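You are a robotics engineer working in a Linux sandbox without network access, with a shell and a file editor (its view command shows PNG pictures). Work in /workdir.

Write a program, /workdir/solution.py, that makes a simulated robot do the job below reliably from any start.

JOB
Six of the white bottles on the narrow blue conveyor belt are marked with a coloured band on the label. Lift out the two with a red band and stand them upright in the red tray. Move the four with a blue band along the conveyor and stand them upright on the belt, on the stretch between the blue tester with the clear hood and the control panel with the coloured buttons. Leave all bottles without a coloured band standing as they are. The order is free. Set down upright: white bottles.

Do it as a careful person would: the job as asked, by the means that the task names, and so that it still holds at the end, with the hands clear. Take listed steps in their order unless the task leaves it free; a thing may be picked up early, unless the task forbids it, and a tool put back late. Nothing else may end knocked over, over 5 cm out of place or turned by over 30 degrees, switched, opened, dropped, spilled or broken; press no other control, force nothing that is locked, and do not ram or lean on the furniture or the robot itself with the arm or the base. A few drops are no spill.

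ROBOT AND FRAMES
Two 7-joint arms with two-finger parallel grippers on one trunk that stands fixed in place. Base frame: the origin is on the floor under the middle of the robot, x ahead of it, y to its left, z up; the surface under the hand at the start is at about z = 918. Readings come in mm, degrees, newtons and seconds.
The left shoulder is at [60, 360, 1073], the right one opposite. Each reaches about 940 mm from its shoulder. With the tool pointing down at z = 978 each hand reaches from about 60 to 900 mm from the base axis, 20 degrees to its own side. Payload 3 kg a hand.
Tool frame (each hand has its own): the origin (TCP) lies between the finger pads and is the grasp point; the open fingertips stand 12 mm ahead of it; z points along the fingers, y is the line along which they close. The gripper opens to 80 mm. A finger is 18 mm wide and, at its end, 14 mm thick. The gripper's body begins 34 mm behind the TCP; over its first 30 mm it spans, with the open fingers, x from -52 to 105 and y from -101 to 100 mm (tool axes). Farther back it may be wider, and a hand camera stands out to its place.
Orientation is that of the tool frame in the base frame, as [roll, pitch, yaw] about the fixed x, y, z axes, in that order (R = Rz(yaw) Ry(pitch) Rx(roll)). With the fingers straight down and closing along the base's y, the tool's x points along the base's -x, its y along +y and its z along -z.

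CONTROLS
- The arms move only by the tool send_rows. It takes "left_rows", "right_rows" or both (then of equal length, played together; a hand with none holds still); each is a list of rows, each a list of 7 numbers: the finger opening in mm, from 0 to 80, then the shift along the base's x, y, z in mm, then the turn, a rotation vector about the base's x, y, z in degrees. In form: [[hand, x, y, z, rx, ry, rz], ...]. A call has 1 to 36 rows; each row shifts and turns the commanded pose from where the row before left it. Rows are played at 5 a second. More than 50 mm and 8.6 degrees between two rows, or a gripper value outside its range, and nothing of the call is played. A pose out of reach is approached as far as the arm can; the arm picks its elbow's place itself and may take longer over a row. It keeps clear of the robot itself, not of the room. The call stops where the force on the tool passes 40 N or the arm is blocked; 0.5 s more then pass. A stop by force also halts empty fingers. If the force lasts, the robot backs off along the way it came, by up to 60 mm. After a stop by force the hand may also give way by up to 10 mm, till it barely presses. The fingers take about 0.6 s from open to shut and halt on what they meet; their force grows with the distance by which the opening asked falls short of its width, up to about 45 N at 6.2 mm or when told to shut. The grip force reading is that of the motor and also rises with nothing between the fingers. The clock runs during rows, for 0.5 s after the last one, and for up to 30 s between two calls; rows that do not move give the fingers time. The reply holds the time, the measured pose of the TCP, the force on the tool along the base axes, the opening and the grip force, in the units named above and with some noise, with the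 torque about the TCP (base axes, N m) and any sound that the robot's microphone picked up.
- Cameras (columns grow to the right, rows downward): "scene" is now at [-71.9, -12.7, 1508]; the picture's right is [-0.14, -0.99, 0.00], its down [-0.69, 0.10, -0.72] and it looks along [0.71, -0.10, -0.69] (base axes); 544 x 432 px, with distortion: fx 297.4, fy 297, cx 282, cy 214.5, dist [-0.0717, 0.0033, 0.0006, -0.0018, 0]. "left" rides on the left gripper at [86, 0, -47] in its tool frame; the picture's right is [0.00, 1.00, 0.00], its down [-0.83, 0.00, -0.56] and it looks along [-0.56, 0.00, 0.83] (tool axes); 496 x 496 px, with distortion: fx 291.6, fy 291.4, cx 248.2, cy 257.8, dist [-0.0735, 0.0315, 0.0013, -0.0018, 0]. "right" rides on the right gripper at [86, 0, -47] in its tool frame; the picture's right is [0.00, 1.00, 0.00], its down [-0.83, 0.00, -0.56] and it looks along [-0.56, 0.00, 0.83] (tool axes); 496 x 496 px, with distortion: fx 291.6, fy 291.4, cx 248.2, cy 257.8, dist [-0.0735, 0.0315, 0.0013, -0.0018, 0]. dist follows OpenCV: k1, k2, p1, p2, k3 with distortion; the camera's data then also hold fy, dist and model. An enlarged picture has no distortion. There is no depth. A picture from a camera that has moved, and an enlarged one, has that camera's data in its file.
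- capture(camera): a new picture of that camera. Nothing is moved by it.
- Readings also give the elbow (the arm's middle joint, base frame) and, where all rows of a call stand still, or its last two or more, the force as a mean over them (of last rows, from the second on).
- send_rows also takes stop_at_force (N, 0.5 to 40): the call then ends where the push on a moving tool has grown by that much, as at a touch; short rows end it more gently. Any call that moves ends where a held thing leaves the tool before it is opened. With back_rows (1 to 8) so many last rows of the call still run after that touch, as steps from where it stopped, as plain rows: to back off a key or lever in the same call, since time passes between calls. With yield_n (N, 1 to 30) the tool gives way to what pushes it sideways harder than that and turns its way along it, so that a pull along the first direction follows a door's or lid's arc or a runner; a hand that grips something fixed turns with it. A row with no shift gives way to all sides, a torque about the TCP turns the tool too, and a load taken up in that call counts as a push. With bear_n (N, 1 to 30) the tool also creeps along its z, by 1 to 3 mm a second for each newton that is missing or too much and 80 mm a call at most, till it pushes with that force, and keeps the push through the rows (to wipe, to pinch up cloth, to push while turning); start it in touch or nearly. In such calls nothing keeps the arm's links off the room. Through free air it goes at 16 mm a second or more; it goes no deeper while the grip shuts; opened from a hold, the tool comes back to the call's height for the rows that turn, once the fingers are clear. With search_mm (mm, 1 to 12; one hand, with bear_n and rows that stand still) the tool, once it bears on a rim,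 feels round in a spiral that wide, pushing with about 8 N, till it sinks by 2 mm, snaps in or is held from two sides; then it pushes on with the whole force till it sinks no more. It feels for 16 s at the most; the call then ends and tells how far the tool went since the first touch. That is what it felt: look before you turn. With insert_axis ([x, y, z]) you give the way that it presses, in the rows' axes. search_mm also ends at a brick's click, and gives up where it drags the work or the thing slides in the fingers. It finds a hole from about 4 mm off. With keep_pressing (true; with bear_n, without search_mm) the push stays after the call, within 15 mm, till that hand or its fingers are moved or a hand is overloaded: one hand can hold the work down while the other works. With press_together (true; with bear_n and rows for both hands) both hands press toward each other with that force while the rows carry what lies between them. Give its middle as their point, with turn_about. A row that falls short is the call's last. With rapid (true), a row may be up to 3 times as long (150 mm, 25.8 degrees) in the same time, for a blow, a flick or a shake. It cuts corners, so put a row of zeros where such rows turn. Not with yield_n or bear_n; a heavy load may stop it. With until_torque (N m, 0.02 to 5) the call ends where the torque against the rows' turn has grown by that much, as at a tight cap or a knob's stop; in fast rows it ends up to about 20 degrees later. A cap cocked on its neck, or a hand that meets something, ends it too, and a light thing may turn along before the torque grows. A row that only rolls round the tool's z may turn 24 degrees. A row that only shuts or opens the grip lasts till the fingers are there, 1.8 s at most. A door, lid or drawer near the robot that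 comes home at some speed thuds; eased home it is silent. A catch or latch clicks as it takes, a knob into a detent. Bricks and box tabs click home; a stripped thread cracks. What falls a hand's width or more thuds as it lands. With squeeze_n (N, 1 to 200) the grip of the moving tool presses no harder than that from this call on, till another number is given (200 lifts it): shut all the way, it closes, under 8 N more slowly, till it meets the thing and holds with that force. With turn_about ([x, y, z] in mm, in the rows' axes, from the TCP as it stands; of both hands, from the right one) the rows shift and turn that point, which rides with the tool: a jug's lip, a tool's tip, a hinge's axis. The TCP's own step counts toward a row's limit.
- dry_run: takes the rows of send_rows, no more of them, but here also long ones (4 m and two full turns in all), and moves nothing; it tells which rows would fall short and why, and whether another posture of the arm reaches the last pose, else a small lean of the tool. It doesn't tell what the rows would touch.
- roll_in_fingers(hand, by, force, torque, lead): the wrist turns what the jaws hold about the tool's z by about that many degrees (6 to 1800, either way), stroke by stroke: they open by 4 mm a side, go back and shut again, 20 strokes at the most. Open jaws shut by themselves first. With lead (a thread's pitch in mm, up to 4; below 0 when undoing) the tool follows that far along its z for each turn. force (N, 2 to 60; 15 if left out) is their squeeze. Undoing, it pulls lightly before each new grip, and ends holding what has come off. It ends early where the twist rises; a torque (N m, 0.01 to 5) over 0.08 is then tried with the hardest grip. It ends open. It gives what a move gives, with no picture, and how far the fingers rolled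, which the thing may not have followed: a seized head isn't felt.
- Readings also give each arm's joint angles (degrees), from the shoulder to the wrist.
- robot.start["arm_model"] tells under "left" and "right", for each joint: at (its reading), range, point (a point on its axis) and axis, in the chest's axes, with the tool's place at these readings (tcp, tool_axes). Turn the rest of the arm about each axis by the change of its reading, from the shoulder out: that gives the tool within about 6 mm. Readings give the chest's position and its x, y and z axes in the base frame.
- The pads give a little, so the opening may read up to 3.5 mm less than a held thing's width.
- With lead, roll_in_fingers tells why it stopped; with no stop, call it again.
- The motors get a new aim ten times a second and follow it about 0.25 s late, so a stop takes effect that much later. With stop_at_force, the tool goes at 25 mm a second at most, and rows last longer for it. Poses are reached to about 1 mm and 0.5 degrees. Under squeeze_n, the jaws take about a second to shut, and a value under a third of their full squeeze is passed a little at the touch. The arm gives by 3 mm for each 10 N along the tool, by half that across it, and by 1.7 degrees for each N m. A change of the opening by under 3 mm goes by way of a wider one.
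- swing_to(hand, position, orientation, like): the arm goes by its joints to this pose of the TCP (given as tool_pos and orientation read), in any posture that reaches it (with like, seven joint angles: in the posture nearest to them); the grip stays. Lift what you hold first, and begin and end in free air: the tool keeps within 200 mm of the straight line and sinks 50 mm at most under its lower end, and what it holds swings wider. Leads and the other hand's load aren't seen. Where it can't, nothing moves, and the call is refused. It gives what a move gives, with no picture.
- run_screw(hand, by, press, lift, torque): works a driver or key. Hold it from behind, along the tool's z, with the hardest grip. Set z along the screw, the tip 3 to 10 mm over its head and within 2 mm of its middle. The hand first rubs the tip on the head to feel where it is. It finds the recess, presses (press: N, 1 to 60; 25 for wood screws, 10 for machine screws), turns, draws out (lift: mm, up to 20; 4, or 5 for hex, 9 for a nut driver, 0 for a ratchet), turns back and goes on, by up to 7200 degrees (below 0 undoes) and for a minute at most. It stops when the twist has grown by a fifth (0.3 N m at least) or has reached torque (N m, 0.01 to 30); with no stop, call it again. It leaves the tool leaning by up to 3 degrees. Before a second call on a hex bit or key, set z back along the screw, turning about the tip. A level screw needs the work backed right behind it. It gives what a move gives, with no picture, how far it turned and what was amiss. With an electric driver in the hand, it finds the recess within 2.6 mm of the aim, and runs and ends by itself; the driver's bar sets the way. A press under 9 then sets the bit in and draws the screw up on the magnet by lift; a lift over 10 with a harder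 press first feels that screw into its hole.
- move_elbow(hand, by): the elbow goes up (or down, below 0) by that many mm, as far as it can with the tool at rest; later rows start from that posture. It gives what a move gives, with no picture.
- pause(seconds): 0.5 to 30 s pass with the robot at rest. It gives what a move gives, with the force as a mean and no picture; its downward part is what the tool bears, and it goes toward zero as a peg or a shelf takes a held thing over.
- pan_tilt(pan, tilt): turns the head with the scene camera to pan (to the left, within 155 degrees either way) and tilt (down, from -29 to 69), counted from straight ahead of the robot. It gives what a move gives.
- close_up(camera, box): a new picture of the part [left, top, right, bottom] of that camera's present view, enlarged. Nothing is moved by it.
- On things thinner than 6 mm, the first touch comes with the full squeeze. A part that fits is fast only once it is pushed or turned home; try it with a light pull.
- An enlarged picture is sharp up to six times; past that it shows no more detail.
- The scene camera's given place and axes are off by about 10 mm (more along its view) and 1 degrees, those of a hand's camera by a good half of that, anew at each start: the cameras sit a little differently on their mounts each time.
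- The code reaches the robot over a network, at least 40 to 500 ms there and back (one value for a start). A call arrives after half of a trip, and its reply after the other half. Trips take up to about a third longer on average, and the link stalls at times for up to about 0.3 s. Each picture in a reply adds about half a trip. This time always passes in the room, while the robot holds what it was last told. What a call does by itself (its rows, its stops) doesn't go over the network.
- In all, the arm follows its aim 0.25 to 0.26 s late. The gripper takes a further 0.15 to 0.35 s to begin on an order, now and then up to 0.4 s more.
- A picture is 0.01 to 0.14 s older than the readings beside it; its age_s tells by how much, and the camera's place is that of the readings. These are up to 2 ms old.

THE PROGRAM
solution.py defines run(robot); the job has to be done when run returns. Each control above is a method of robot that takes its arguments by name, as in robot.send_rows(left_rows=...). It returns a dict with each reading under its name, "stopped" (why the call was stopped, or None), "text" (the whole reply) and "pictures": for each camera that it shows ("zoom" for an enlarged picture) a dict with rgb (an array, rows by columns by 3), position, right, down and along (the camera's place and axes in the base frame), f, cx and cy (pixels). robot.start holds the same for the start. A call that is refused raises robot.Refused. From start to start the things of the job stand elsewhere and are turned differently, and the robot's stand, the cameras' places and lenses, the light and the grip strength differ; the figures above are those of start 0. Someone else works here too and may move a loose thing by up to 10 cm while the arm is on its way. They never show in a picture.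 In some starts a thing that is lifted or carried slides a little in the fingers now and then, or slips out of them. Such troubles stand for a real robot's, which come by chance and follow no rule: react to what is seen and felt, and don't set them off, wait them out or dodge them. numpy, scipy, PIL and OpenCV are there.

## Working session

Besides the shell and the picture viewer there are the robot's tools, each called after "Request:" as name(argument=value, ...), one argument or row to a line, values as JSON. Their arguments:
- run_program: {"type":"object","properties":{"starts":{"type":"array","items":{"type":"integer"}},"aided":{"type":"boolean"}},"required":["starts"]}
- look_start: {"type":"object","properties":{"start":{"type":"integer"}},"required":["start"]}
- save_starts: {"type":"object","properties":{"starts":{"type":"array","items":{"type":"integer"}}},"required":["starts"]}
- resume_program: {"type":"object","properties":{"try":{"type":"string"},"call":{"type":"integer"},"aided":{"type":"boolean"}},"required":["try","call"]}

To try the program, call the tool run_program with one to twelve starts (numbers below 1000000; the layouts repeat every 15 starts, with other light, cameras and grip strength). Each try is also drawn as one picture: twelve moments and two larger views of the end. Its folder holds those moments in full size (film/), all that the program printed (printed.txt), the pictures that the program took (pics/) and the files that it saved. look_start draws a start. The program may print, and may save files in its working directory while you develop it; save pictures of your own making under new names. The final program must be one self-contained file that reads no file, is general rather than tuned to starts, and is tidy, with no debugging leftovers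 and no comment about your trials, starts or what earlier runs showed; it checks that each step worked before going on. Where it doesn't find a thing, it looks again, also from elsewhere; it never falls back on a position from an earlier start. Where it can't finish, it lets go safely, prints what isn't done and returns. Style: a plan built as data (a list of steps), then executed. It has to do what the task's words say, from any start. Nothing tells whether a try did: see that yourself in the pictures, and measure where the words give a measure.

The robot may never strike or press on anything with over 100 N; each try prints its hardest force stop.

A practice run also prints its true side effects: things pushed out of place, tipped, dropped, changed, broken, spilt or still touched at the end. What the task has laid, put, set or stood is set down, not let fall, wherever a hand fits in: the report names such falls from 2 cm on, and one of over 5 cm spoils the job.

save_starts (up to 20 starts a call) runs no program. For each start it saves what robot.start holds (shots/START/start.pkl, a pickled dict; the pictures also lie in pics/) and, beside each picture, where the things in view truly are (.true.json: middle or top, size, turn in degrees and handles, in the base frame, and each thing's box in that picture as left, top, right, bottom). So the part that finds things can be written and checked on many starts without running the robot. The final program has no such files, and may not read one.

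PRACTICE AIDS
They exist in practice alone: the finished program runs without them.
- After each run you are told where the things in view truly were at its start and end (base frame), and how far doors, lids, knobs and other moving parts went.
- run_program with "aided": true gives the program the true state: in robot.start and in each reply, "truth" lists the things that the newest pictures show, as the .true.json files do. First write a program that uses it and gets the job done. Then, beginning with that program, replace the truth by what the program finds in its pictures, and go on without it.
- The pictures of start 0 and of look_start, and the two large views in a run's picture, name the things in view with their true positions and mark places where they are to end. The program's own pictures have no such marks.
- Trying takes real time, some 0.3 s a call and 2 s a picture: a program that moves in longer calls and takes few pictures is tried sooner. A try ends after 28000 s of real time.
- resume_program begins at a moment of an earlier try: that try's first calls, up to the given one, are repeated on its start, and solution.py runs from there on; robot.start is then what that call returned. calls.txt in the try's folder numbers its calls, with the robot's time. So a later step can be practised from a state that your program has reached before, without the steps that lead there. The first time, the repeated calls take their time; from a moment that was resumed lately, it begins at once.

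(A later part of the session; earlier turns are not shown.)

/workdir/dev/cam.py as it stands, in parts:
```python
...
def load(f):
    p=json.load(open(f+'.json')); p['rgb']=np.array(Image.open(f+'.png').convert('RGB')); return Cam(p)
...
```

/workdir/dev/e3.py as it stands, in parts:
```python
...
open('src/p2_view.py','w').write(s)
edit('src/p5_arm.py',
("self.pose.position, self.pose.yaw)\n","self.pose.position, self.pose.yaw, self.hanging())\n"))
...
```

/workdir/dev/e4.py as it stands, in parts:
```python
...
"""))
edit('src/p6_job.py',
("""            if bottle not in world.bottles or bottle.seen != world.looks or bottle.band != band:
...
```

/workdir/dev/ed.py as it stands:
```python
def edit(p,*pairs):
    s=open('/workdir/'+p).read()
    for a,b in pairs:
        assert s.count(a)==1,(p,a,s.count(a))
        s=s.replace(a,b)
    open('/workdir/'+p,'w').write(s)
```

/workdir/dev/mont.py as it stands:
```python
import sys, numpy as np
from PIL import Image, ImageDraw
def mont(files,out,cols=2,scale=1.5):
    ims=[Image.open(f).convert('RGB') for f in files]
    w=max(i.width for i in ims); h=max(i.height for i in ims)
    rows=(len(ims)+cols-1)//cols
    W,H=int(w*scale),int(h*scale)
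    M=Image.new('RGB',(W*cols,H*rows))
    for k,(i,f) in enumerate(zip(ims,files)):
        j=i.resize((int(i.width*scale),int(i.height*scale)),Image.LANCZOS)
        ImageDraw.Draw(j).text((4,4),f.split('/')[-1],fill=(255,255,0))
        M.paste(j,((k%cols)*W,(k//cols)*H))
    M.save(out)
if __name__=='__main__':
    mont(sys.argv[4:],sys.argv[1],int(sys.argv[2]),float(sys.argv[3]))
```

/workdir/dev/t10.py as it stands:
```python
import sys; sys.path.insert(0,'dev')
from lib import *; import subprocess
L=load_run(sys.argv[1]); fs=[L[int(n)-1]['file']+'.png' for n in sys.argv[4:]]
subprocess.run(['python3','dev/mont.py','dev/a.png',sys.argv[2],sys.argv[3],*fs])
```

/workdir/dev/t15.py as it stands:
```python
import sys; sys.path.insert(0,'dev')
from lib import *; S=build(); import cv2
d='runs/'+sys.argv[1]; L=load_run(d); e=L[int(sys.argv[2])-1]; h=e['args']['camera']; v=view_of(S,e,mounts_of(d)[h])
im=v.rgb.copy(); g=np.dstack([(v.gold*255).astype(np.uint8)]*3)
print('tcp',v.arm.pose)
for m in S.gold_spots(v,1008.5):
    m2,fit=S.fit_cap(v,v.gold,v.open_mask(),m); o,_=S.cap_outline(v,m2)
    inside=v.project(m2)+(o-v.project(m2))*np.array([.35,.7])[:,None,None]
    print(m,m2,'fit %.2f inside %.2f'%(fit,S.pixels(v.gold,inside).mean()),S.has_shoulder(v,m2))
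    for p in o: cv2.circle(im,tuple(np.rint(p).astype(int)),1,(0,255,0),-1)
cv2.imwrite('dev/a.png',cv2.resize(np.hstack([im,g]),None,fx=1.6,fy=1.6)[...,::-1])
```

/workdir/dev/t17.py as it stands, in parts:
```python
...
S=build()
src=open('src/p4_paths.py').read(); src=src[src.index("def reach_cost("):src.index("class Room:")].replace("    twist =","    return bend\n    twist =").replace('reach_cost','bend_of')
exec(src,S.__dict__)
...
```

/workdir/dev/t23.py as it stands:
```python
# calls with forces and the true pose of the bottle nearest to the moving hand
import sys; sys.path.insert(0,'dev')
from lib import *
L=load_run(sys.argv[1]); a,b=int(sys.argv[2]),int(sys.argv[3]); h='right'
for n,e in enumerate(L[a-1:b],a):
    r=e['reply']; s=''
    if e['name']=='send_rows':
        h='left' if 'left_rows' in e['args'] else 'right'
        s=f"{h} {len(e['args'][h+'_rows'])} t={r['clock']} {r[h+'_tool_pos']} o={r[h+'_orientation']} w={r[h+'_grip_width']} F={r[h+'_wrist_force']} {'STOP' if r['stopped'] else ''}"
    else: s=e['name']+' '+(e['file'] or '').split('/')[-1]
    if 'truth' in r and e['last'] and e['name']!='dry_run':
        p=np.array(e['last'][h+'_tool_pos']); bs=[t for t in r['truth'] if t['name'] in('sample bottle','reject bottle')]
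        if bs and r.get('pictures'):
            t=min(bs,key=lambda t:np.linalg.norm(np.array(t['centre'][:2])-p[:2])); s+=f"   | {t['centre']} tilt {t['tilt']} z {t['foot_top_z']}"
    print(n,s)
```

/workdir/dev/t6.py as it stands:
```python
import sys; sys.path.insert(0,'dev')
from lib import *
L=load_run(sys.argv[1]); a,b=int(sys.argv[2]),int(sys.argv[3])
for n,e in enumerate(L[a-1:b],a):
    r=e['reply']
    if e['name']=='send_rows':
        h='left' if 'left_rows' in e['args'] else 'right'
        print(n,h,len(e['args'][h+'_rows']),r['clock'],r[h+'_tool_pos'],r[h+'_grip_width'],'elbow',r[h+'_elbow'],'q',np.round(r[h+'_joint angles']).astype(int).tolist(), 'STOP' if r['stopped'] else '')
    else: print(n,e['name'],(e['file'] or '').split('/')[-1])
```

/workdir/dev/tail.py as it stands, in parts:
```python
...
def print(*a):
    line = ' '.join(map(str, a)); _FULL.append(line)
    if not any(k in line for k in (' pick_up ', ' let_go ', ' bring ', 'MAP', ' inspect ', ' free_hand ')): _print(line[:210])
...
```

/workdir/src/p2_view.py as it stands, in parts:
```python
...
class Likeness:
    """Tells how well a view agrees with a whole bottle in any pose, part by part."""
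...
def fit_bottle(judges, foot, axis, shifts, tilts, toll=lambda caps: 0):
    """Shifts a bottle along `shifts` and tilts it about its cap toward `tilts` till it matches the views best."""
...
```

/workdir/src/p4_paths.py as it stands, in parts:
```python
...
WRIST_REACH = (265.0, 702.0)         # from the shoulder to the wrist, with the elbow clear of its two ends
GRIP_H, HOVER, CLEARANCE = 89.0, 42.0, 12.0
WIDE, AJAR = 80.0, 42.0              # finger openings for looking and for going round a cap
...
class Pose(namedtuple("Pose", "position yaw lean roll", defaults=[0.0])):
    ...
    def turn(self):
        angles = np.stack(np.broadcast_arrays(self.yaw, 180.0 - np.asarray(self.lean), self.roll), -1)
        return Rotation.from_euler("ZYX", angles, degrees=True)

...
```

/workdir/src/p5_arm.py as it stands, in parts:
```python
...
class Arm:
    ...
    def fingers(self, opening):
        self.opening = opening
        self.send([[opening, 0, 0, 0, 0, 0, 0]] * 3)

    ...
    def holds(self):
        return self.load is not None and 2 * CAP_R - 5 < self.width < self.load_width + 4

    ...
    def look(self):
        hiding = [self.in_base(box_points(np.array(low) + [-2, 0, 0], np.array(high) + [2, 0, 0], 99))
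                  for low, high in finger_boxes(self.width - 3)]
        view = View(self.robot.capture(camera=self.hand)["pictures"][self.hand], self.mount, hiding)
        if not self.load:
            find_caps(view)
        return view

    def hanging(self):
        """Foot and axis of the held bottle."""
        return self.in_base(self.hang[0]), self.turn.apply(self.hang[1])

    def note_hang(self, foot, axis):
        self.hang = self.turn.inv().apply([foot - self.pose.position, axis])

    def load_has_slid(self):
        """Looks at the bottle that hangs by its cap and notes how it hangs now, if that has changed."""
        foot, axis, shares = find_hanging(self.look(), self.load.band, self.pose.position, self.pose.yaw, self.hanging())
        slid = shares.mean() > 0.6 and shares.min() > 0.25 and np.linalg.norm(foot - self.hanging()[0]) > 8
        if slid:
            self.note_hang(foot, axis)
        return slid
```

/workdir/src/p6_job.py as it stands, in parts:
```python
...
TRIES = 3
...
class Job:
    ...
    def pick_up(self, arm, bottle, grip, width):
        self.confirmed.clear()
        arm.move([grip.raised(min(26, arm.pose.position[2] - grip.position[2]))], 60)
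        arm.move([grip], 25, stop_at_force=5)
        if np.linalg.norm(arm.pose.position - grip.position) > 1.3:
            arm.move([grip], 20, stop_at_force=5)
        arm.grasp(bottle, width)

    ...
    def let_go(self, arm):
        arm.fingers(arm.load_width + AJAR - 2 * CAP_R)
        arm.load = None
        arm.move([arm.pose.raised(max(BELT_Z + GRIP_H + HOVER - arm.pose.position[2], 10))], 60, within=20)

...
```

```bash
cd /workdir; sed -n 1,40p runs/018_start76/full.txt | cut -c1-220; python3 dev/t23.py runs/018_start76 42 82
```

```text
MAP belt Frame(origin=array([770.,   0.]), angle=np.float64(-8.881784197001252e-16)) tester -27.999976011381616 panel -468.099414240285 tray Frame(origin=array([ 304.37191651, -207.95028463]), angle=np.float64(73.125))
MAP ['blue@[768.8, 318.0]', 'blue@[769.2, 183.4]', 'red@[769.6, 228.0]', 'blue@[768.9, 93.1]', 'red@[769.2, 48.3]', 'blue@[761.5, -18.7]'] 23
MAP mounts [[0.14, -0.32, 0.11, -1.4, 1.15, 0.8], [0.27, 0.51, -0.32, 0.15, 0.61, -1.92]] [-0.14, 0.74, -0.13, -4.31, 10.62, 5.84]
  #32 t=66.6 bring blue@[761.5, -18.7]
  #36 t=73.2 pick_up right@[759.9, -18.9, 1051.2] w=42.1 blue@[761.8, -18.4] pose([761.8, -18.4, 1009.0] yaw=38 lean=8) 28.0
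  #47 TEST DROP blue@[734.8, -257.6] [ 735. -281. 1021.]
bring: test drop
  #49 t=93.9 free_hand left@[331.5, 539.5, 1220.6] w=80.0
  #49 t=93.9 free_hand right@[734.3, -319.9, 1021.5] w=33.2
  #49 t=93.9 let_go right@[734.3, -319.9, 1021.5] w=33.2
  #51 t=96.9 search blue
search: a bottle with a blue band is missing
  #78 t=151.9 free_hand left@[330.0, 539.5, 1220.0] w=80.0
  #78 t=151.9 free_hand right@[322.3, -198.5, 1194.1] w=80.0
  #78 t=151.9 search blue
  #96 t=194.5 bring blue@[727.8, -288.3]
  #100 t=199.0 pick_up right@[727.0, -286.4, 1050.1] w=42.0 blue@[729.0, -288.3] pose([729.0, -288.3, 1007.0] yaw=-8 lean=0) 28.0
      #106 HANG slide/off/tilt [13.5, -2.5, 0.5, 0.2, -5.9] shares [0.79, 0.65, 0.89, 0.87, 0.5] at [769.0, -386.0, 1022.0]
  #106 t=209.0 hold_upright right@[769.1, -386.3, 1021.8] w=27.5 [770.0, -386.0]
      #110 HANG slide/off/tilt [13.5, -2.5, -1.0, -0.5, 0.0] shares [0.82, 0.64, 0.9, 0.92, 0.49] at [773.0, -385.0, 1033.0]
  #111 t=215.7 let_go right@[774.6, -384.9, 1021.4] w=27.5
  #114 t=218.7 bring red@[769.2, 48.3]
  #119 t=229.1 pick_up left@[771.0, 49.0, 1052.7] w=42.0 red@[769.8, 48.1] pose([769.8, 48.1, 1009.0] yaw=-60 lean=8) 28.0
  #144 t=264.7 let_go left@[292.3, -247.5, 1011.3] w=28.2
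  #147 t=268.1 bring blue@[769.7, 93.1]
  #153 t=281.7 pick_up left@[769.2, 93.9, 1052.0] w=41.7 blue@[770.1, 93.2] pose([770.1, 93.2, 1009.0] yaw=-68 lean=8) 28.0
  #165 t=300.1 let_go left@[649.5, -49.3, 1006.8] w=27.5
  #173 t=314.4 pick_up right@[650.5, -48.6, 1047.8] w=42.6 blue@[648.3, -49.8] pose([648.3, -49.8, 1007.0] yaw=-30 lean=0) 28.0
  #178 TEST DROP blue@[648.3, -49.8] [ 659.  -78. 1019.]
bring: test drop
  #180 t=325.7 free_hand left@[328.3, 540.4, 1220.2] w=42.0
  #180 t=325.7 free_hand right@[684.9, -128.4, 1019.6] w=32.7
  #180 t=325.7 let_go right@[684.9, -128.4, 1019.6] w=32.7
  #182 t=328.9 search blue
  #185 t=337.2 bring blue@[659.9, -88.5]
  #190 t=346.5 pick_up right@[660.2, -89.6, 1046.8] w=42.0 blue@[659.4, -89.0] pose([659.4, -89.0, 1007.0] yaw=-30 lean=0) 28.0
  #207 t=369.2 let_go right@[769.8, -314.2, 1008.9] w=28.0
  #210 t=372.4 bring blue@[769.7, 183.4]
  #216 t=384.2 pick_up left@[771.0, 183.5, 1052.7] w=42.0 blue@[770.3, 182.7] pose([770.3, 182.7, 1009.0] yaw=-90 lean=0) 28.0
  #231 t=407.0 let_go left@[670.2, -19.3, 1006.5] w=27.7
42 capture 055_right   | [735.0, -133.0, 979.0] tilt 1 z [932.0, 1026.0]
43 capture 056_scene   | [735.0, -133.0, 979.0] tilt 1 z [932.0, 1026.0]
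44 right 13 t=89.3 [734.8, -257.6, 1019.2] o=[179.8, 8.3, 180.0] w=27.9 F=[0.2, 0.4, -1.1] 
45 capture 058_right   | [735.0, -258.0, 977.0] tilt 0 z [930.0, 1023.0]
46 capture 059_scene   | [735.0, -258.0, 977.0] tilt 0 z [930.0, 1023.0]
47 close_up 060_zoom   | [735.0, -258.0, 977.0] tilt 0 z [930.0, 1023.0]
48 right 4 t=92.5 [735.4, -273.5, 1022.6] o=[179.8, 8.3, 180.0] w=27.9 F=[-0.5, -0.1, -1.5] 
49 right 4 t=93.9 [734.3, -319.9, 1021.5] o=[-179.7, 8.3, -179.9] w=33.2 F=[0.1, 0.1, -0.4] 
50 right 3 t=95.3 [734.3, -320.3, 1021.6] o=[-179.7, 8.3, -179.9] w=42.1 F=[-0.1, 0.0, 0.0] 
51 right 5 t=96.9 [734.0, -319.4, 1050.0] o=[-179.7, 8.3, -179.9] w=42.1 F=[0.0, -0.7, -0.3] 
52 right 6 t=98.8 [701.3, -322.7, 1149.9] o=[180.0, 0.1, -176.9] w=80.0 F=[-0.3, -0.6, -0.7] 
53 capture 067_right   | [732.0, -288.0, 966.0] tilt 6 z [917.0, 1014.0]
54 right 9 t=101.8 [680.4, -370.4, 1220.6] o=[179.8, -0.1, -136.4] w=80.0 F=[-0.9, 0.5, 0.2] 
55 capture 070_right   | [732.0, -288.0, 966.0] tilt 6 z [917.0, 1014.0]
56 right 14 t=105.8 [329.8, -539.8, 1221.2] o=[-179.8, 0.1, -179.9] w=80.0 F=[-0.4, -0.4, 0.0] 
57 left 16 t=109.7 [713.8, 308.3, 1193.3] o=[179.9, 0.1, -157.7] w=80.0 F=[0.7, -0.1, -0.5] 
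58 capture 074_left   | [770.0, 318.0, 966.0] tilt 0 z [920.0, 1013.0]
59 left 13 t=113.6 [711.3, 95.2, 1195.0] o=[-180.0, -0.2, -175.0] w=80.0 F=[0.8, -0.4, 0.9] 
60 capture 076_left   | [770.0, 93.0, 966.0] tilt 0 z [920.0, 1013.0]
61 left 17 t=118.2 [330.5, 537.7, 1217.9] o=[179.9, 0.2, -179.9] w=80.0 F=[0.3, 0.1, 0.2] 
62 right 20 t=122.9 [729.1, -169.4, 1193.2] o=[179.7, -0.4, -137.1] w=80.0 F=[-0.6, -0.8, 0.2] 
63 capture 080_right   | [732.0, -288.0, 966.0] tilt 6 z [917.0, 1014.0]
64 right 9 t=126.1 [711.0, -386.8, 1194.3] o=[179.9, 0.2, -155.1] w=80.0 F=[-0.1, -0.6, 0.4] 
65 capture 083_right   | [732.0, -288.0, 966.0] tilt 6 z [917.0, 1014.0]
66 right 9 t=129.1 [491.4, -329.5, 1194.8] o=[-179.7, 0.0, -148.2] w=80.0 F=[-0.7, -0.1, 0.0] 
67 capture 085_right   | [732.0, -288.0, 966.0] tilt 6 z [917.0, 1014.0]
68 right 10 t=132.3 [510.5, -99.8, 1194.8] o=[179.9, -0.2, -121.7] w=80.0 F=[0.0, 0.1, 0.7] 
69 capture 087_right   | [732.0, -288.0, 966.0] tilt 6 z [917.0, 1014.0]
70 right 17 t=136.9 [328.6, -541.3, 1217.3] o=[179.8, 0.3, 179.8] w=80.0 F=[-0.6, 0.6, -0.6] 
71 left 13 t=140.1 [482.6, 211.1, 1194.4] o=[-179.9, -0.2, -171.2] w=80.0 F=[-0.7, -0.5, -0.4] 
72 capture 091_left   | [770.0, 228.0, 966.0] tilt 0 z [920.0, 1013.0]
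73 left 9 t=143.4 [291.8, 162.0, 1194.9] o=[-179.9, -0.1, 169.0] w=80.0 F=[0.4, 0.2, 0.4] 
74 capture 093_left   | [770.0, 183.0, 966.0] tilt 0 z [920.0, 1013.0]
75 left 12 t=146.8 [328.8, 539.4, 1219.2] o=[-179.9, -0.1, -179.9] w=80.0 F=[-0.3, 0.5, 0.2] 
76 swing_to 
77 right 16 t=151.9 [322.3, -198.5, 1194.1] o=[-179.7, -0.4, -119.0] w=80.0 F=[-0.9, 0.2, 0.4] 
78 capture 098_right   | [732.0, -288.0, 966.0] tilt 6 z [917.0, 1014.0]
79 right 17 t=156.3 [701.2, -323.7, 1151.4] o=[179.9, -0.1, -176.6] w=80.0 F=[-0.3, -0.4, 0.2] 
80 capture 101_right   | [732.0, -288.0, 966.0] tilt 6 z [917.0, 1014.0]
81 right 9 t=159.3 [679.5, -371.2, 1220.3] o=[179.8, 0.4, -136.6] w=80.0 F=[0.7, 0.6, 0.2] 
82 capture 103_right   | [732.0, -288.0, 966.0] tilt 6 z [917.0, 1014.0]
```

```bash
cd /workdir; python3 dev/t10.py runs/018_start76 3 1.0 53 55 63 65 80 82; for n in 53 55 63 65; do python3 dev/t15.py 018_start76 $n; done; python3 dev/t10.py runs/018_start76 3 1.0 53 55 63 65 80 82
```

```text
tcp Pose(position=array([ 701.3, -322.7, 1149.9]), yaw=np.float64(3.099999999999979), lean=np.float64(0.1), roll=np.float64(-7.016488250612682e-15))
[ 610.  -252.5 1008.5] [ 608.85 -249.41 1008.5 ] fit 0.22 inside 0.39 False
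[ 727.5 -287.5 1008.5] [ 726.92 -288.44 1008.5 ] fit 0.89 inside 0.86 True
tcp Pose(position=array([ 680.4, -370.4, 1220.6]), yaw=np.float64(43.599999999999994), lean=np.float64(-0.10000000000000002), roll=np.float64(-0.1999999999999946))
[ 610.  -270.  1008.5] [ 609.38 -269.53 1008.5 ] fit 0.28 inside 0.41 False
[ 727.5 -287.5 1008.5] [ 726.94 -289.85 1008.5 ] fit 0.68 inside 0.82 True
[ 960.  -490.  1008.5] [ 969.38 -488.83 1008.5 ] fit 0.29 inside 0.68 False
tcp Pose(position=array([ 729.1, -169.4, 1193.2]), yaw=np.float64(42.900000000000006), lean=np.float64(-0.39999999999999997), roll=np.float64(-0.30000000000001376))
[ 625.  -220.  1008.5] [ 622.57 -218.77 1008.5 ] fit 0.44 inside 0.48 True
[ 735.  -287.5 1008.5] [ 726.46 -287.22 1008.5 ] fit 0.81 inside 0.42 False
[ 760.   265.  1008.5] [ 770.13  273.85 1008.5 ] fit 0.13 inside 0.32 True
[ 760.   310.  1008.5] [ 768.09  320.55 1008.5 ] fit 0.28 inside 0.34 True
[ 770.    52.5 1008.5] [ 768.96   48.95 1008.5 ] fit 0.86 inside 0.76 True
tcp Pose(position=array([ 711. , -386.8, 1194.3]), yaw=np.float64(24.900000000000013), lean=np.float64(0.2), roll=np.float64(-0.10000000000000081))
[ 615.  -275.  1008.5] [ 613.86 -270.99 1008.5 ] fit 0.25 inside 0.42 False
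[ 727.5 -287.5 1008.5] [ 727.06 -289.82 1008.5 ] fit 0.67 inside 0.78 True
[ 955.  -502.5 1008.5] [ 964.98 -505.35 1008.5 ] fit 0.35 inside 0.80 False
[ 955.  -487.5 1008.5] [ 965.42 -486.47 1008.5 ] fit 0.30 inside 0.66 False
[1020.  -510.  1008.5] [1014.26 -508.11 1008.5 ] fit 0.55 inside 1.00 False
```

View /workdir/dev/a.png

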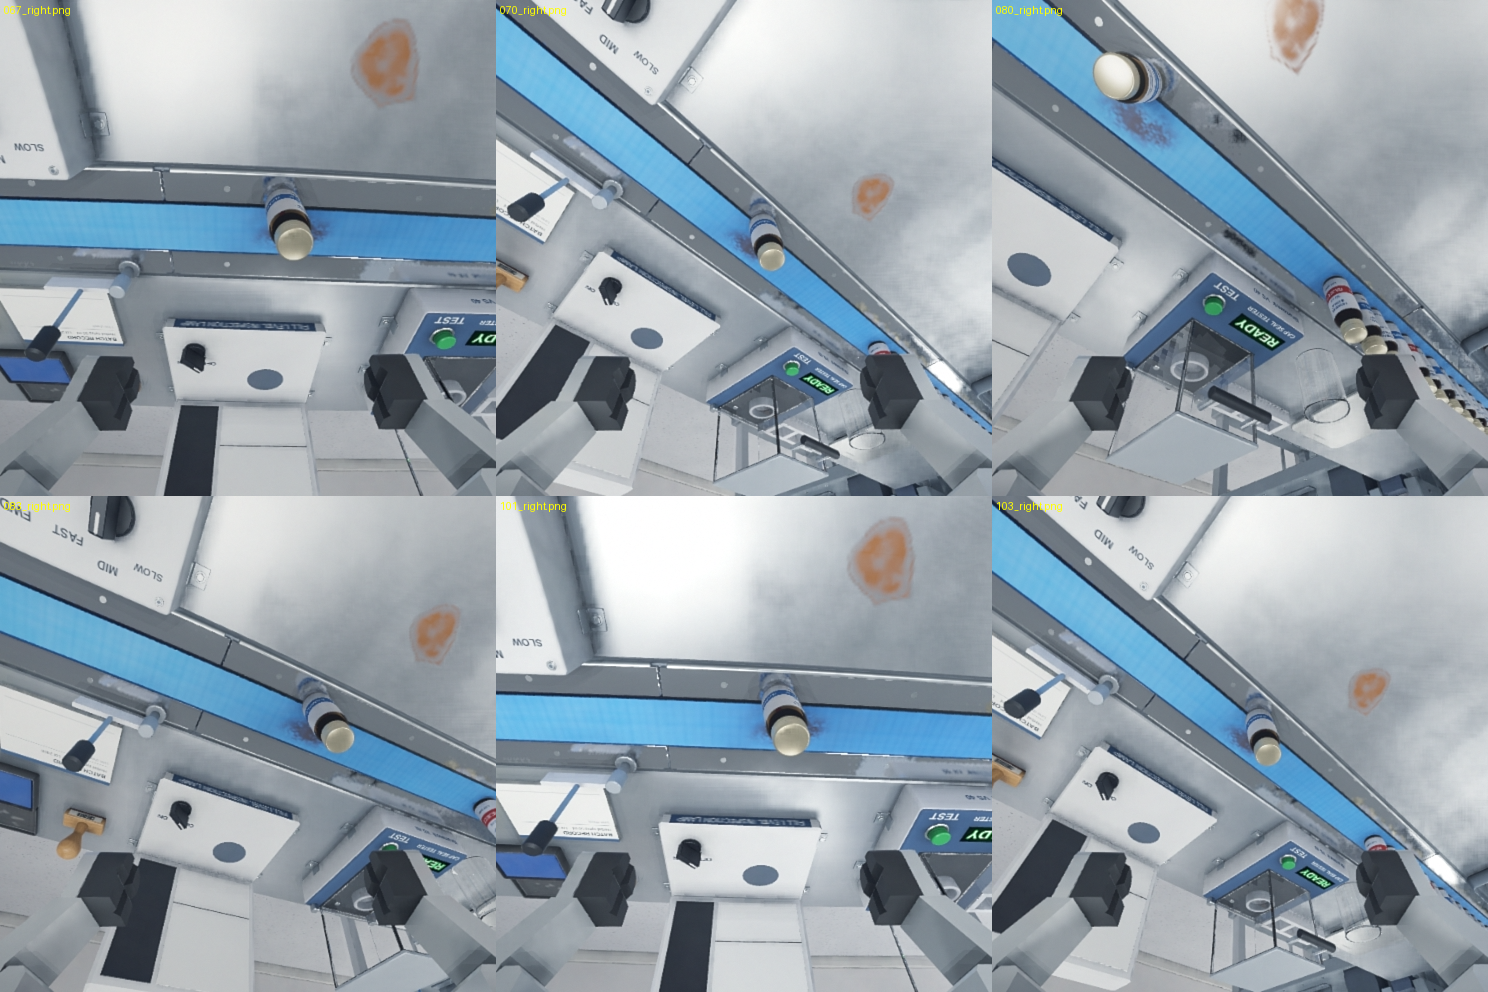

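```bash
cd /workdir; sed -n 4,24p runs/018_start80/full.txt | cut -c1-200; python3 dev/t23.py runs/018_start80 52 60; python3 dev/t6.py runs/018_start80 53 92 | grep capture | tr '\n' ' '
```

```text
  #34 t=73.2 bring blue@[770.7, -155.8]
  #38 t=79.8 pick_up right@[771.2, -154.6, 1051.0] w=42.1 blue@[770.0, -155.4] pose([770.0, -155.4, 1009.0] yaw=-8 lean=0) 28.0
  #49 TEST DROP blue@[730.5, -367.2] [ 730. -383. 1019.]
bring: test drop
  #51 t=102.3 free_hand left@[330.4, 540.9, 1219.7] w=79.8
  #51 t=102.3 free_hand right@[729.9, -422.8, 1021.6] w=32.8
  #51 t=102.3 let_go right@[729.9, -422.8, 1021.6] w=32.8
  #53 t=105.9 search blue
  #60 t=119.8 find_fallen blue [758.0, 668.0, 938.0]
search: a bottle with a blue band is missing
  #86 t=182.6 free_hand left@[330.5, 539.9, 1220.0] w=79.8
  #86 t=182.6 free_hand right@[320.7, -202.0, 1194.1] w=79.8
  #86 t=182.6 search blue
  #94 t=203.5 find_fallen blue [756.0, 124.0, 938.0]
  #111 t=253.3 bring blue@[720.8, -396.7]
  #115 t=257.5 pick_up right@[721.2, -395.4, 1049.0] w=41.9 blue@[721.6, -396.8] pose([721.6, -396.8, 1007.0] yaw=-8 lean=0) 28.0
  #119 TEST DROP blue@[721.6, -396.8] [ 730. -433. 1021.]
bring: test drop
  #121 t=269.8 free_hand left@[330.2, 540.2, 1220.3] w=79.8
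  #121 t=269.8 free_hand right@[756.9, -477.5, 1021.3] w=32.5
  #121 t=269.8 let_go right@[756.9, -477.5, 1021.3] w=32.5
52 right 3 t=104.1 [729.8, -422.7, 1021.5] o=[-179.7, 0.1, 172.6] w=42.0 F=[0.3, -0.5, 0.0] 
53 right 5 t=105.9 [729.8, -422.4, 1051.0] o=[-179.7, 0.1, 172.6] w=41.8 F=[-0.8, -0.1, -0.7] 
54 right 6 t=108.0 [696.2, -419.9, 1150.8] o=[179.8, -0.3, 174.7] w=79.8 F=[0.5, 0.0, -0.2] 
55 capture 069_right   | [724.0, -397.0, 965.0] tilt 4 z [917.0, 1013.0]
56 right 9 t=111.5 [668.7, -464.8, 1220.3] o=[-179.7, 0.2, -145.3] w=79.8 F=[0.2, -1.4, 0.1] 
57 capture 072_right   | [724.0, -397.0, 965.0] tilt 4 z [917.0, 1013.0]
58 right 12 t=115.5 [330.4, -540.2, 1219.5] o=[180.0, 0.0, 179.8] w=79.8 F=[0.7, -0.3, -0.1] 
59 left 16 t=119.8 [714.2, 305.9, 1193.5] o=[179.6, -0.3, -157.3] w=79.8 F=[0.3, 0.3, 0.5] 
60 capture 076_left   | [770.0, 218.0, 966.0] tilt 0 z [920.0, 1013.0]
55 capture 069_right 57 capture 072_right 60 capture 076_left 62 capture 078_left 64 capture 081_left 66 capture 083_left 68 capture 086_left 71 capture 090_right 73 capture 092_right 75 capture 094_right 77 capture 097_right 80 capture 101_left 82 capture 103_left 86 capture 108_right 88 capture 110_right 91 capture 114_right 
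```

```bash
cd /workdir; cat dev/t25.py; python3 dev/t25.py 2>&1 | tail -30; python3 dev/t23.py runs/018_start78 128 146
```

```text
import sys; sys.path.insert(0,'dev')
from lib import *
rows=[]
for d in sys.argv[1:]:
    log=pickle.load(open(d+'/log.pkl','rb')); g={}
    for n in range(1,len(log)-2):
        name,a,r=log[n]
        if name!='send_rows' or log[n-1][0]!='send_rows': continue
        h='left' if 'left_rows' in a else 'right'; p=log[n-1][2]; tcp=np.array(r[h+'_tool_pos'])
        def near(r):
            t=min((t for t in r['truth'] if t['name'] in('sample bottle','reject bottle')),key=lambda t:np.linalg.norm(t['centre'][:2]-tcp[:2])); return t
        if a[h+'_rows'][0]==[0.0,0,0,0,0,0,0]:
            t=near(p); o=r[h+'_orientation']; from scipy.spatial.transform import Rotation as R
            T=R.from_euler('xyz',o,degrees=True).as_matrix()
            g[h]=(tcp[2]-t['foot_top_z'][0],np.degrees(np.arccos(-T[2,2])),*((np.array(t['centre'])-tcp)*[1,1,0]@T)[:2],r[h+'_grip_width'])
        if a[h+'_rows'][0]==[42.0,0,0,0,0,0,0] and 23<p[h+'_grip_width']<31 and h in g:
            b0,b1=np.array(near(p)['centre']),np.array(near(r)['centre'])
            if tcp[2]-b0[2]<46: rows.append((int(d.split('start')[1]),n+1,np.linalg.norm((b1-b0)[:2]),*g[h],tcp[2]-b0[2],p[h+'_grip_force']))
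rows=np.array(rows); print('start call moved graspH lean offx offy width relH force'); print(rows[rows[:,2]>3.4])
for lo in np.arange(86,92,0.5):
    m=(rows[:,3]>=lo)&(rows[:,3]<lo+.5); print(lo,m.sum(),(rows[m,2]>3.4).sum(),end=' | ')
print()
for lo in np.arange(39,46,0.5):
    m=(rows[:,-2]>=lo)&(rows[:,-2]<lo+.5); print(lo,m.sum(),(rows[m,2]>3.4).sum(),end=' | ')
print(); print([(l,(abs(rows[:,4]-l)<3).sum()) for l in (0,8,15,21,27)])
start call moved graspH lean offx offy width relH force
Traceback (most recent call last):
  File "/workdir/dev/t25.py", line 19, in <module>
    rows=np.array(rows); print('start call moved graspH lean offx offy width relH force'); print(rows[rows[:,2]>3.4])
                                                                                                      ~~~~^^^^^
IndexError: too many indices for array: array is 1-dimensional, but 2 were indexed
128 right 3 t=215.8 [651.2, -51.5, 1006.1] o=[-179.8, 0.0, 142.1] w=27.9 F=[-0.3, -0.4, -0.6] 
129 right 4 t=217.4 [651.0, -51.8, 1019.4] o=[-179.8, 0.0, 142.6] w=27.9 F=[0.6, 0.4, -1.3] 
130 right 9 t=219.9 [686.3, -122.8, 1019.2] o=[179.8, 0.4, 142.6] w=27.9 F=[0.0, -0.9, -1.0] 
131 capture 152_right   | [687.0, -122.0, 977.0] tilt 1 z [930.0, 1024.0]
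132 capture 153_scene   | [687.0, -122.0, 977.0] tilt 1 z [930.0, 1024.0]
133 right 11 t=224.1 [727.4, -208.5, 1020.1] o=[179.8, -0.3, 142.6] w=27.9 F=[0.7, 0.9, -0.8] 
134 capture 155_right   | [727.0, -207.0, 979.0] tilt 1 z [932.0, 1026.0]
135 capture 156_scene   | [727.0, -207.0, 979.0] tilt 1 z [932.0, 1026.0]
136 close_up 157_zoom   | [727.0, -207.0, 979.0] tilt 1 z [932.0, 1026.0]
137 right 12 t=228.8 [770.3, -312.6, 1021.2] o=[-179.8, 0.0, 142.6] w=27.9 F=[-0.2, 0.8, -1.6] 
138 capture 159_right   | [770.0, -312.0, 980.0] tilt 1 z [933.0, 1027.0]
139 capture 160_scene   | [770.0, -313.0, 980.0] tilt 1 z [933.0, 1027.0]
140 right 13 t=232.3 [770.7, -313.2, 1008.1] o=[-179.8, 0.0, 142.6] w=27.9 F=[-0.7, -0.2, 0.5] STOP
141 right 3 t=233.9 [770.7, -313.2, 1008.0] o=[-179.8, 0.0, 142.6] w=41.6 F=[0.4, -0.1, 0.8] 
142 right 6 t=235.7 [770.5, -313.4, 1051.5] o=[-179.8, 0.0, 142.6] w=41.6 F=[-0.4, 0.4, -1.6] 
143 capture 164_right   | [774.0, -307.0, 1010.0] tilt 1 z [963.0, 1057.0]
144 right 17 t=240.0 [329.8, -539.9, 1219.8] o=[-179.9, 0.1, 179.9] w=41.6 F=[0.1, 0.6, -0.2] 
145 swing_to 
146 right 16 t=245.3 [736.5, -315.6, 1151.0] o=[-179.9, -0.2, -176.2] w=79.7 F=[0.1, -0.4, 0.7] 
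```

```bash
cd /workdir; python3 dev/t25.py runs/014* runs/015* runs/016* runs/017* runs/018* 2>&1 | tail -30; python3 dev/t23.py runs/018_start78 120 128; python3 dev/t10.py runs/018_start78 2 1.5 138 143
```

```text
/workdir/dev/t25.py:15: RuntimeWarning: invalid value encountered in arccos
  g[h]=(tcp[2]-t['foot_top_z'][0],np.degrees(np.arccos(-T[2,2])),*((np.array(t['centre'])-tcp)*[1,1,0]@T)[:2],r[h+'_grip_width'])
start call moved graspH lean offx offy width relH force
[[ 47.    49.     5.    87.7    0.1    0.07  -0.21  27.5   40.8   33.1 ]
 [ 51.   121.     5.83  87.9    0.1    0.16  -0.48  27.5   40.7   23.2 ]
 [ 53.   266.     3.61  87.6    0.32   0.12  -1.6   27.8   41.7   23.3 ]
 [ 57.   189.    15.81  87.8    0.42  -1.52  -0.86  27.4   14.6   24.4 ]
 [ 60.   198.     9.    88.4    0.22  -0.79  -1.2   27.3   41.2   40.7 ]
 [ 65.   213.     8.49  87.8    0.1    0.1   -0.3   27.7   40.7   43.1 ]
 [ 68.    56.     7.    87.7    0.1   -0.9    0.7   27.5   41.7   39.4 ]
 [ 73.    61.     6.08  88.3    8.01   0.39   0.2   27.6   41.3   30.8 ]
 [ 73.   236.     6.4   87.9    0.28  -0.44  -1.27  27.7   41.2   30.7 ]
 [ 78.   141.     6.4   88.1    0.2    1.08   1.06  27.9   41.    35.  ]
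 [ 78.   272.     7.07  88.6    0.     0.8   -0.41  27.8   40.8   34.8 ]
 [ 80.   240.     7.21  88.3    0.36  -1.02  -0.56  27.8   41.    31.  ]]
86.0 0 0 | 86.5 0 0 | 87.0 1 0 | 87.5 8 7 | 88.0 36 4 | 88.5 98 1 | 89.0 98 0 | 89.5 50 0 | 90.0 18 0 | 90.5 1 0 | 91.0 0 0 | 91.5 0 0 | 
39.0 0 0 | 39.5 0 0 | 40.0 1 0 | 40.5 7 4 | 41.0 28 5 | 41.5 93 2 | 42.0 108 0 | 42.5 46 0 | 43.0 18 0 | 43.5 7 0 | 44.0 1 0 | 44.5 0 0 | 45.0 0 0 | 45.5 1 0 | 
[(0, np.int64(227)), (8, np.int64(58)), (15, np.int64(16)), (21, np.int64(7)), (27, np.int64(0))]
120 capture 139_left   | [769.0, -384.0, 966.0] tilt 0 z [920.0, 1013.0]
121 left 20 t=203.7 [329.8, 540.8, 1218.8] o=[-179.8, 0.3, -179.9] w=42.5 F=[-0.6, 0.2, -0.2] 
122 right 21 t=209.3 [650.7, -51.3, 1048.4] o=[-179.8, 0.0, 142.6] w=41.5 F=[0.7, -0.7, 0.0] 
123 close_up 143_zoom   | [651.0, -50.0, 964.0] tilt 0 z [918.0, 1011.0]
124 capture 144_right   | [651.0, -50.0, 964.0] tilt 0 z [918.0, 1011.0]
125 dry_run 
126 right 4 t=211.6 [650.9, -50.8, 1033.4] o=[179.7, -0.3, 142.6] w=41.5 F=[0.2, 0.3, 0.0] 
127 right 6 t=214.2 [651.2, -51.5, 1006.1] o=[-179.9, 0.0, 142.1] w=41.5 F=[-0.2, -0.3, 0.3] 
128 right 3 t=215.8 [651.2, -51.5, 1006.1] o=[-179.8, 0.0, 142.1] w=27.9 F=[-0.3, -0.4, -0.6] 
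```

View /workdir/dev/a.png

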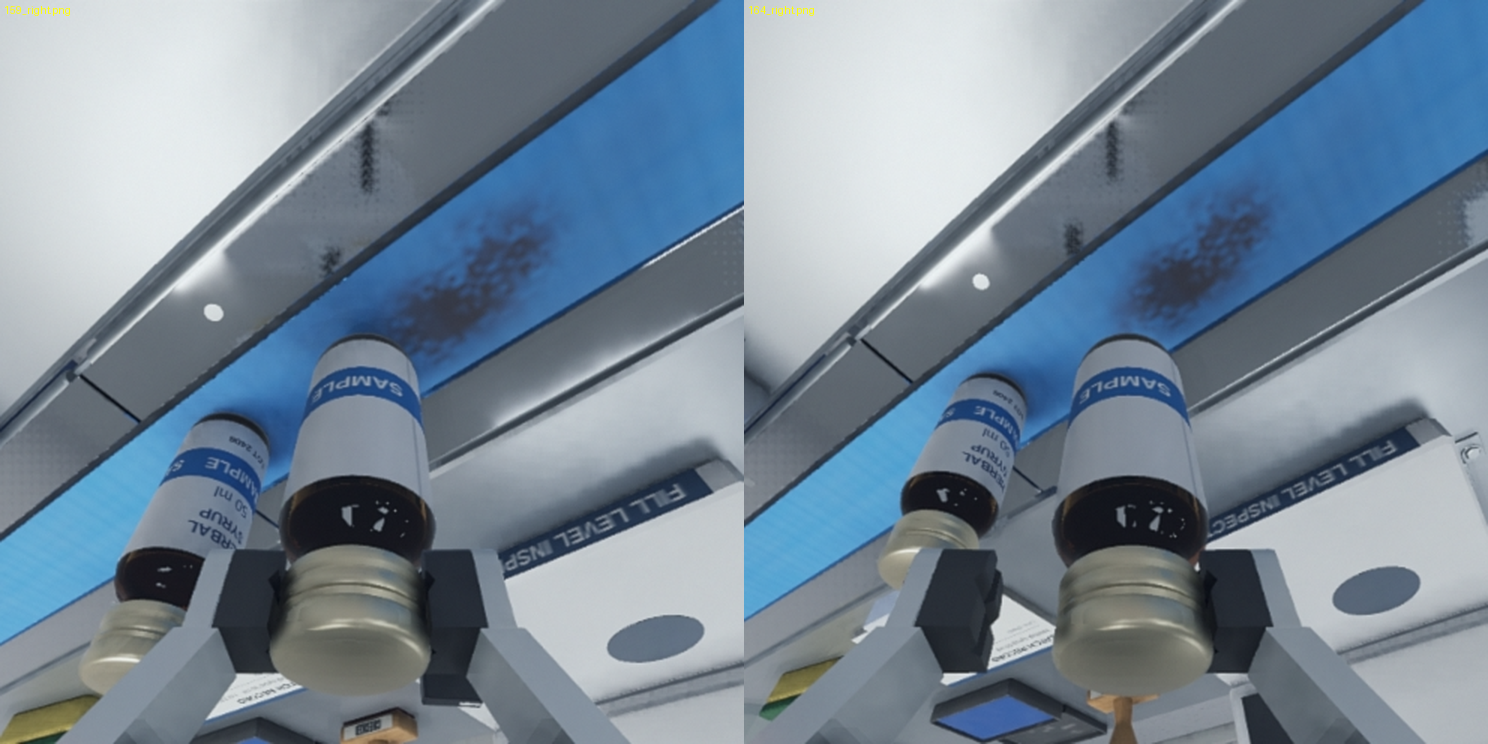

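```bash
cd /workdir; cp -r src dev/src_v4; cat dev/ed.py; cat > /tmp/e.py <<'EOF'
import sys; sys.path.insert(0,'dev')
from ed import edit
edit('src/p4_paths.py',("GRIP_H, HOVER, CLEARANCE = 89.0, 42.0, 12.0","GRIP_H = 90.0                        # the fingertips end above the groove under the cap\nHOVER, CLEARANCE = 41.0, 12.0"))
edit('src/p5_arm.py',("""            self.note_hang(foot, axis)
        return slid
""","""            self.note_hang(foot, axis)
        return slid

    def load_clings(self):
        \"\"\"Looks whether the bottle has gone along with one of the opened fingers.\"\"\"
        across = self.turn.apply([0, 1, 0])
        foot, axis, shares = fit_bottle([Likeness(self.look(), self.load.band)], *self.hanging(), [across], [across])
        return shares.mean() > 0.5 and abs((foot + CAP_H * axis - self.pose.position) @ across) > 4
"""))
edit('src/p6_job.py',
("""        if np.linalg.norm(arm.pose.position - grip.position) > 1.3:
""","""        if np.linalg.norm((arm.pose.position - grip.position) * [1, 1, 2]) > 1.3:
"""),
("""        arm.fingers(arm.load_width + AJAR - 2 * CAP_R)
        arm.load = None
""","""        \"\"\"Opens the fingers, anew if the bottle clings to one, and draws the hand up.\"\"\"
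        held, opening = arm.holds(), arm.load_width + AJAR - 2 * CAP_R
        arm.fingers(opening)
        for _ in range(TRIES):
            if not (held and arm.load_clings()):
                break
            arm.fingers(0.0)
            arm.fingers(opening)
        arm.load = None
"""))
EOF
python3 /tmp/e.py; cat >> dev/tail.py <<'EOF'
if 'low' in _MODE: GRIP_H = 87.6; HOVER = 43.4
_lc = Arm.load_clings
def _lc2(s):
    r = _lc(s)
    if r: print(f"      #{len(_LOG)} CLINGS")
    return r
Arm.load_clings = _lc2
EOF
dev/build.sh low
```

```text
def edit(p,*pairs):
    s=open('/workdir/'+p).read()
    for a,b in pairs:
        assert s.count(a)==1,(p,a,s.count(a))
        s=s.replace(a,b)
    open('/workdir/'+p,'w').write(s)
1742 solution.py
```

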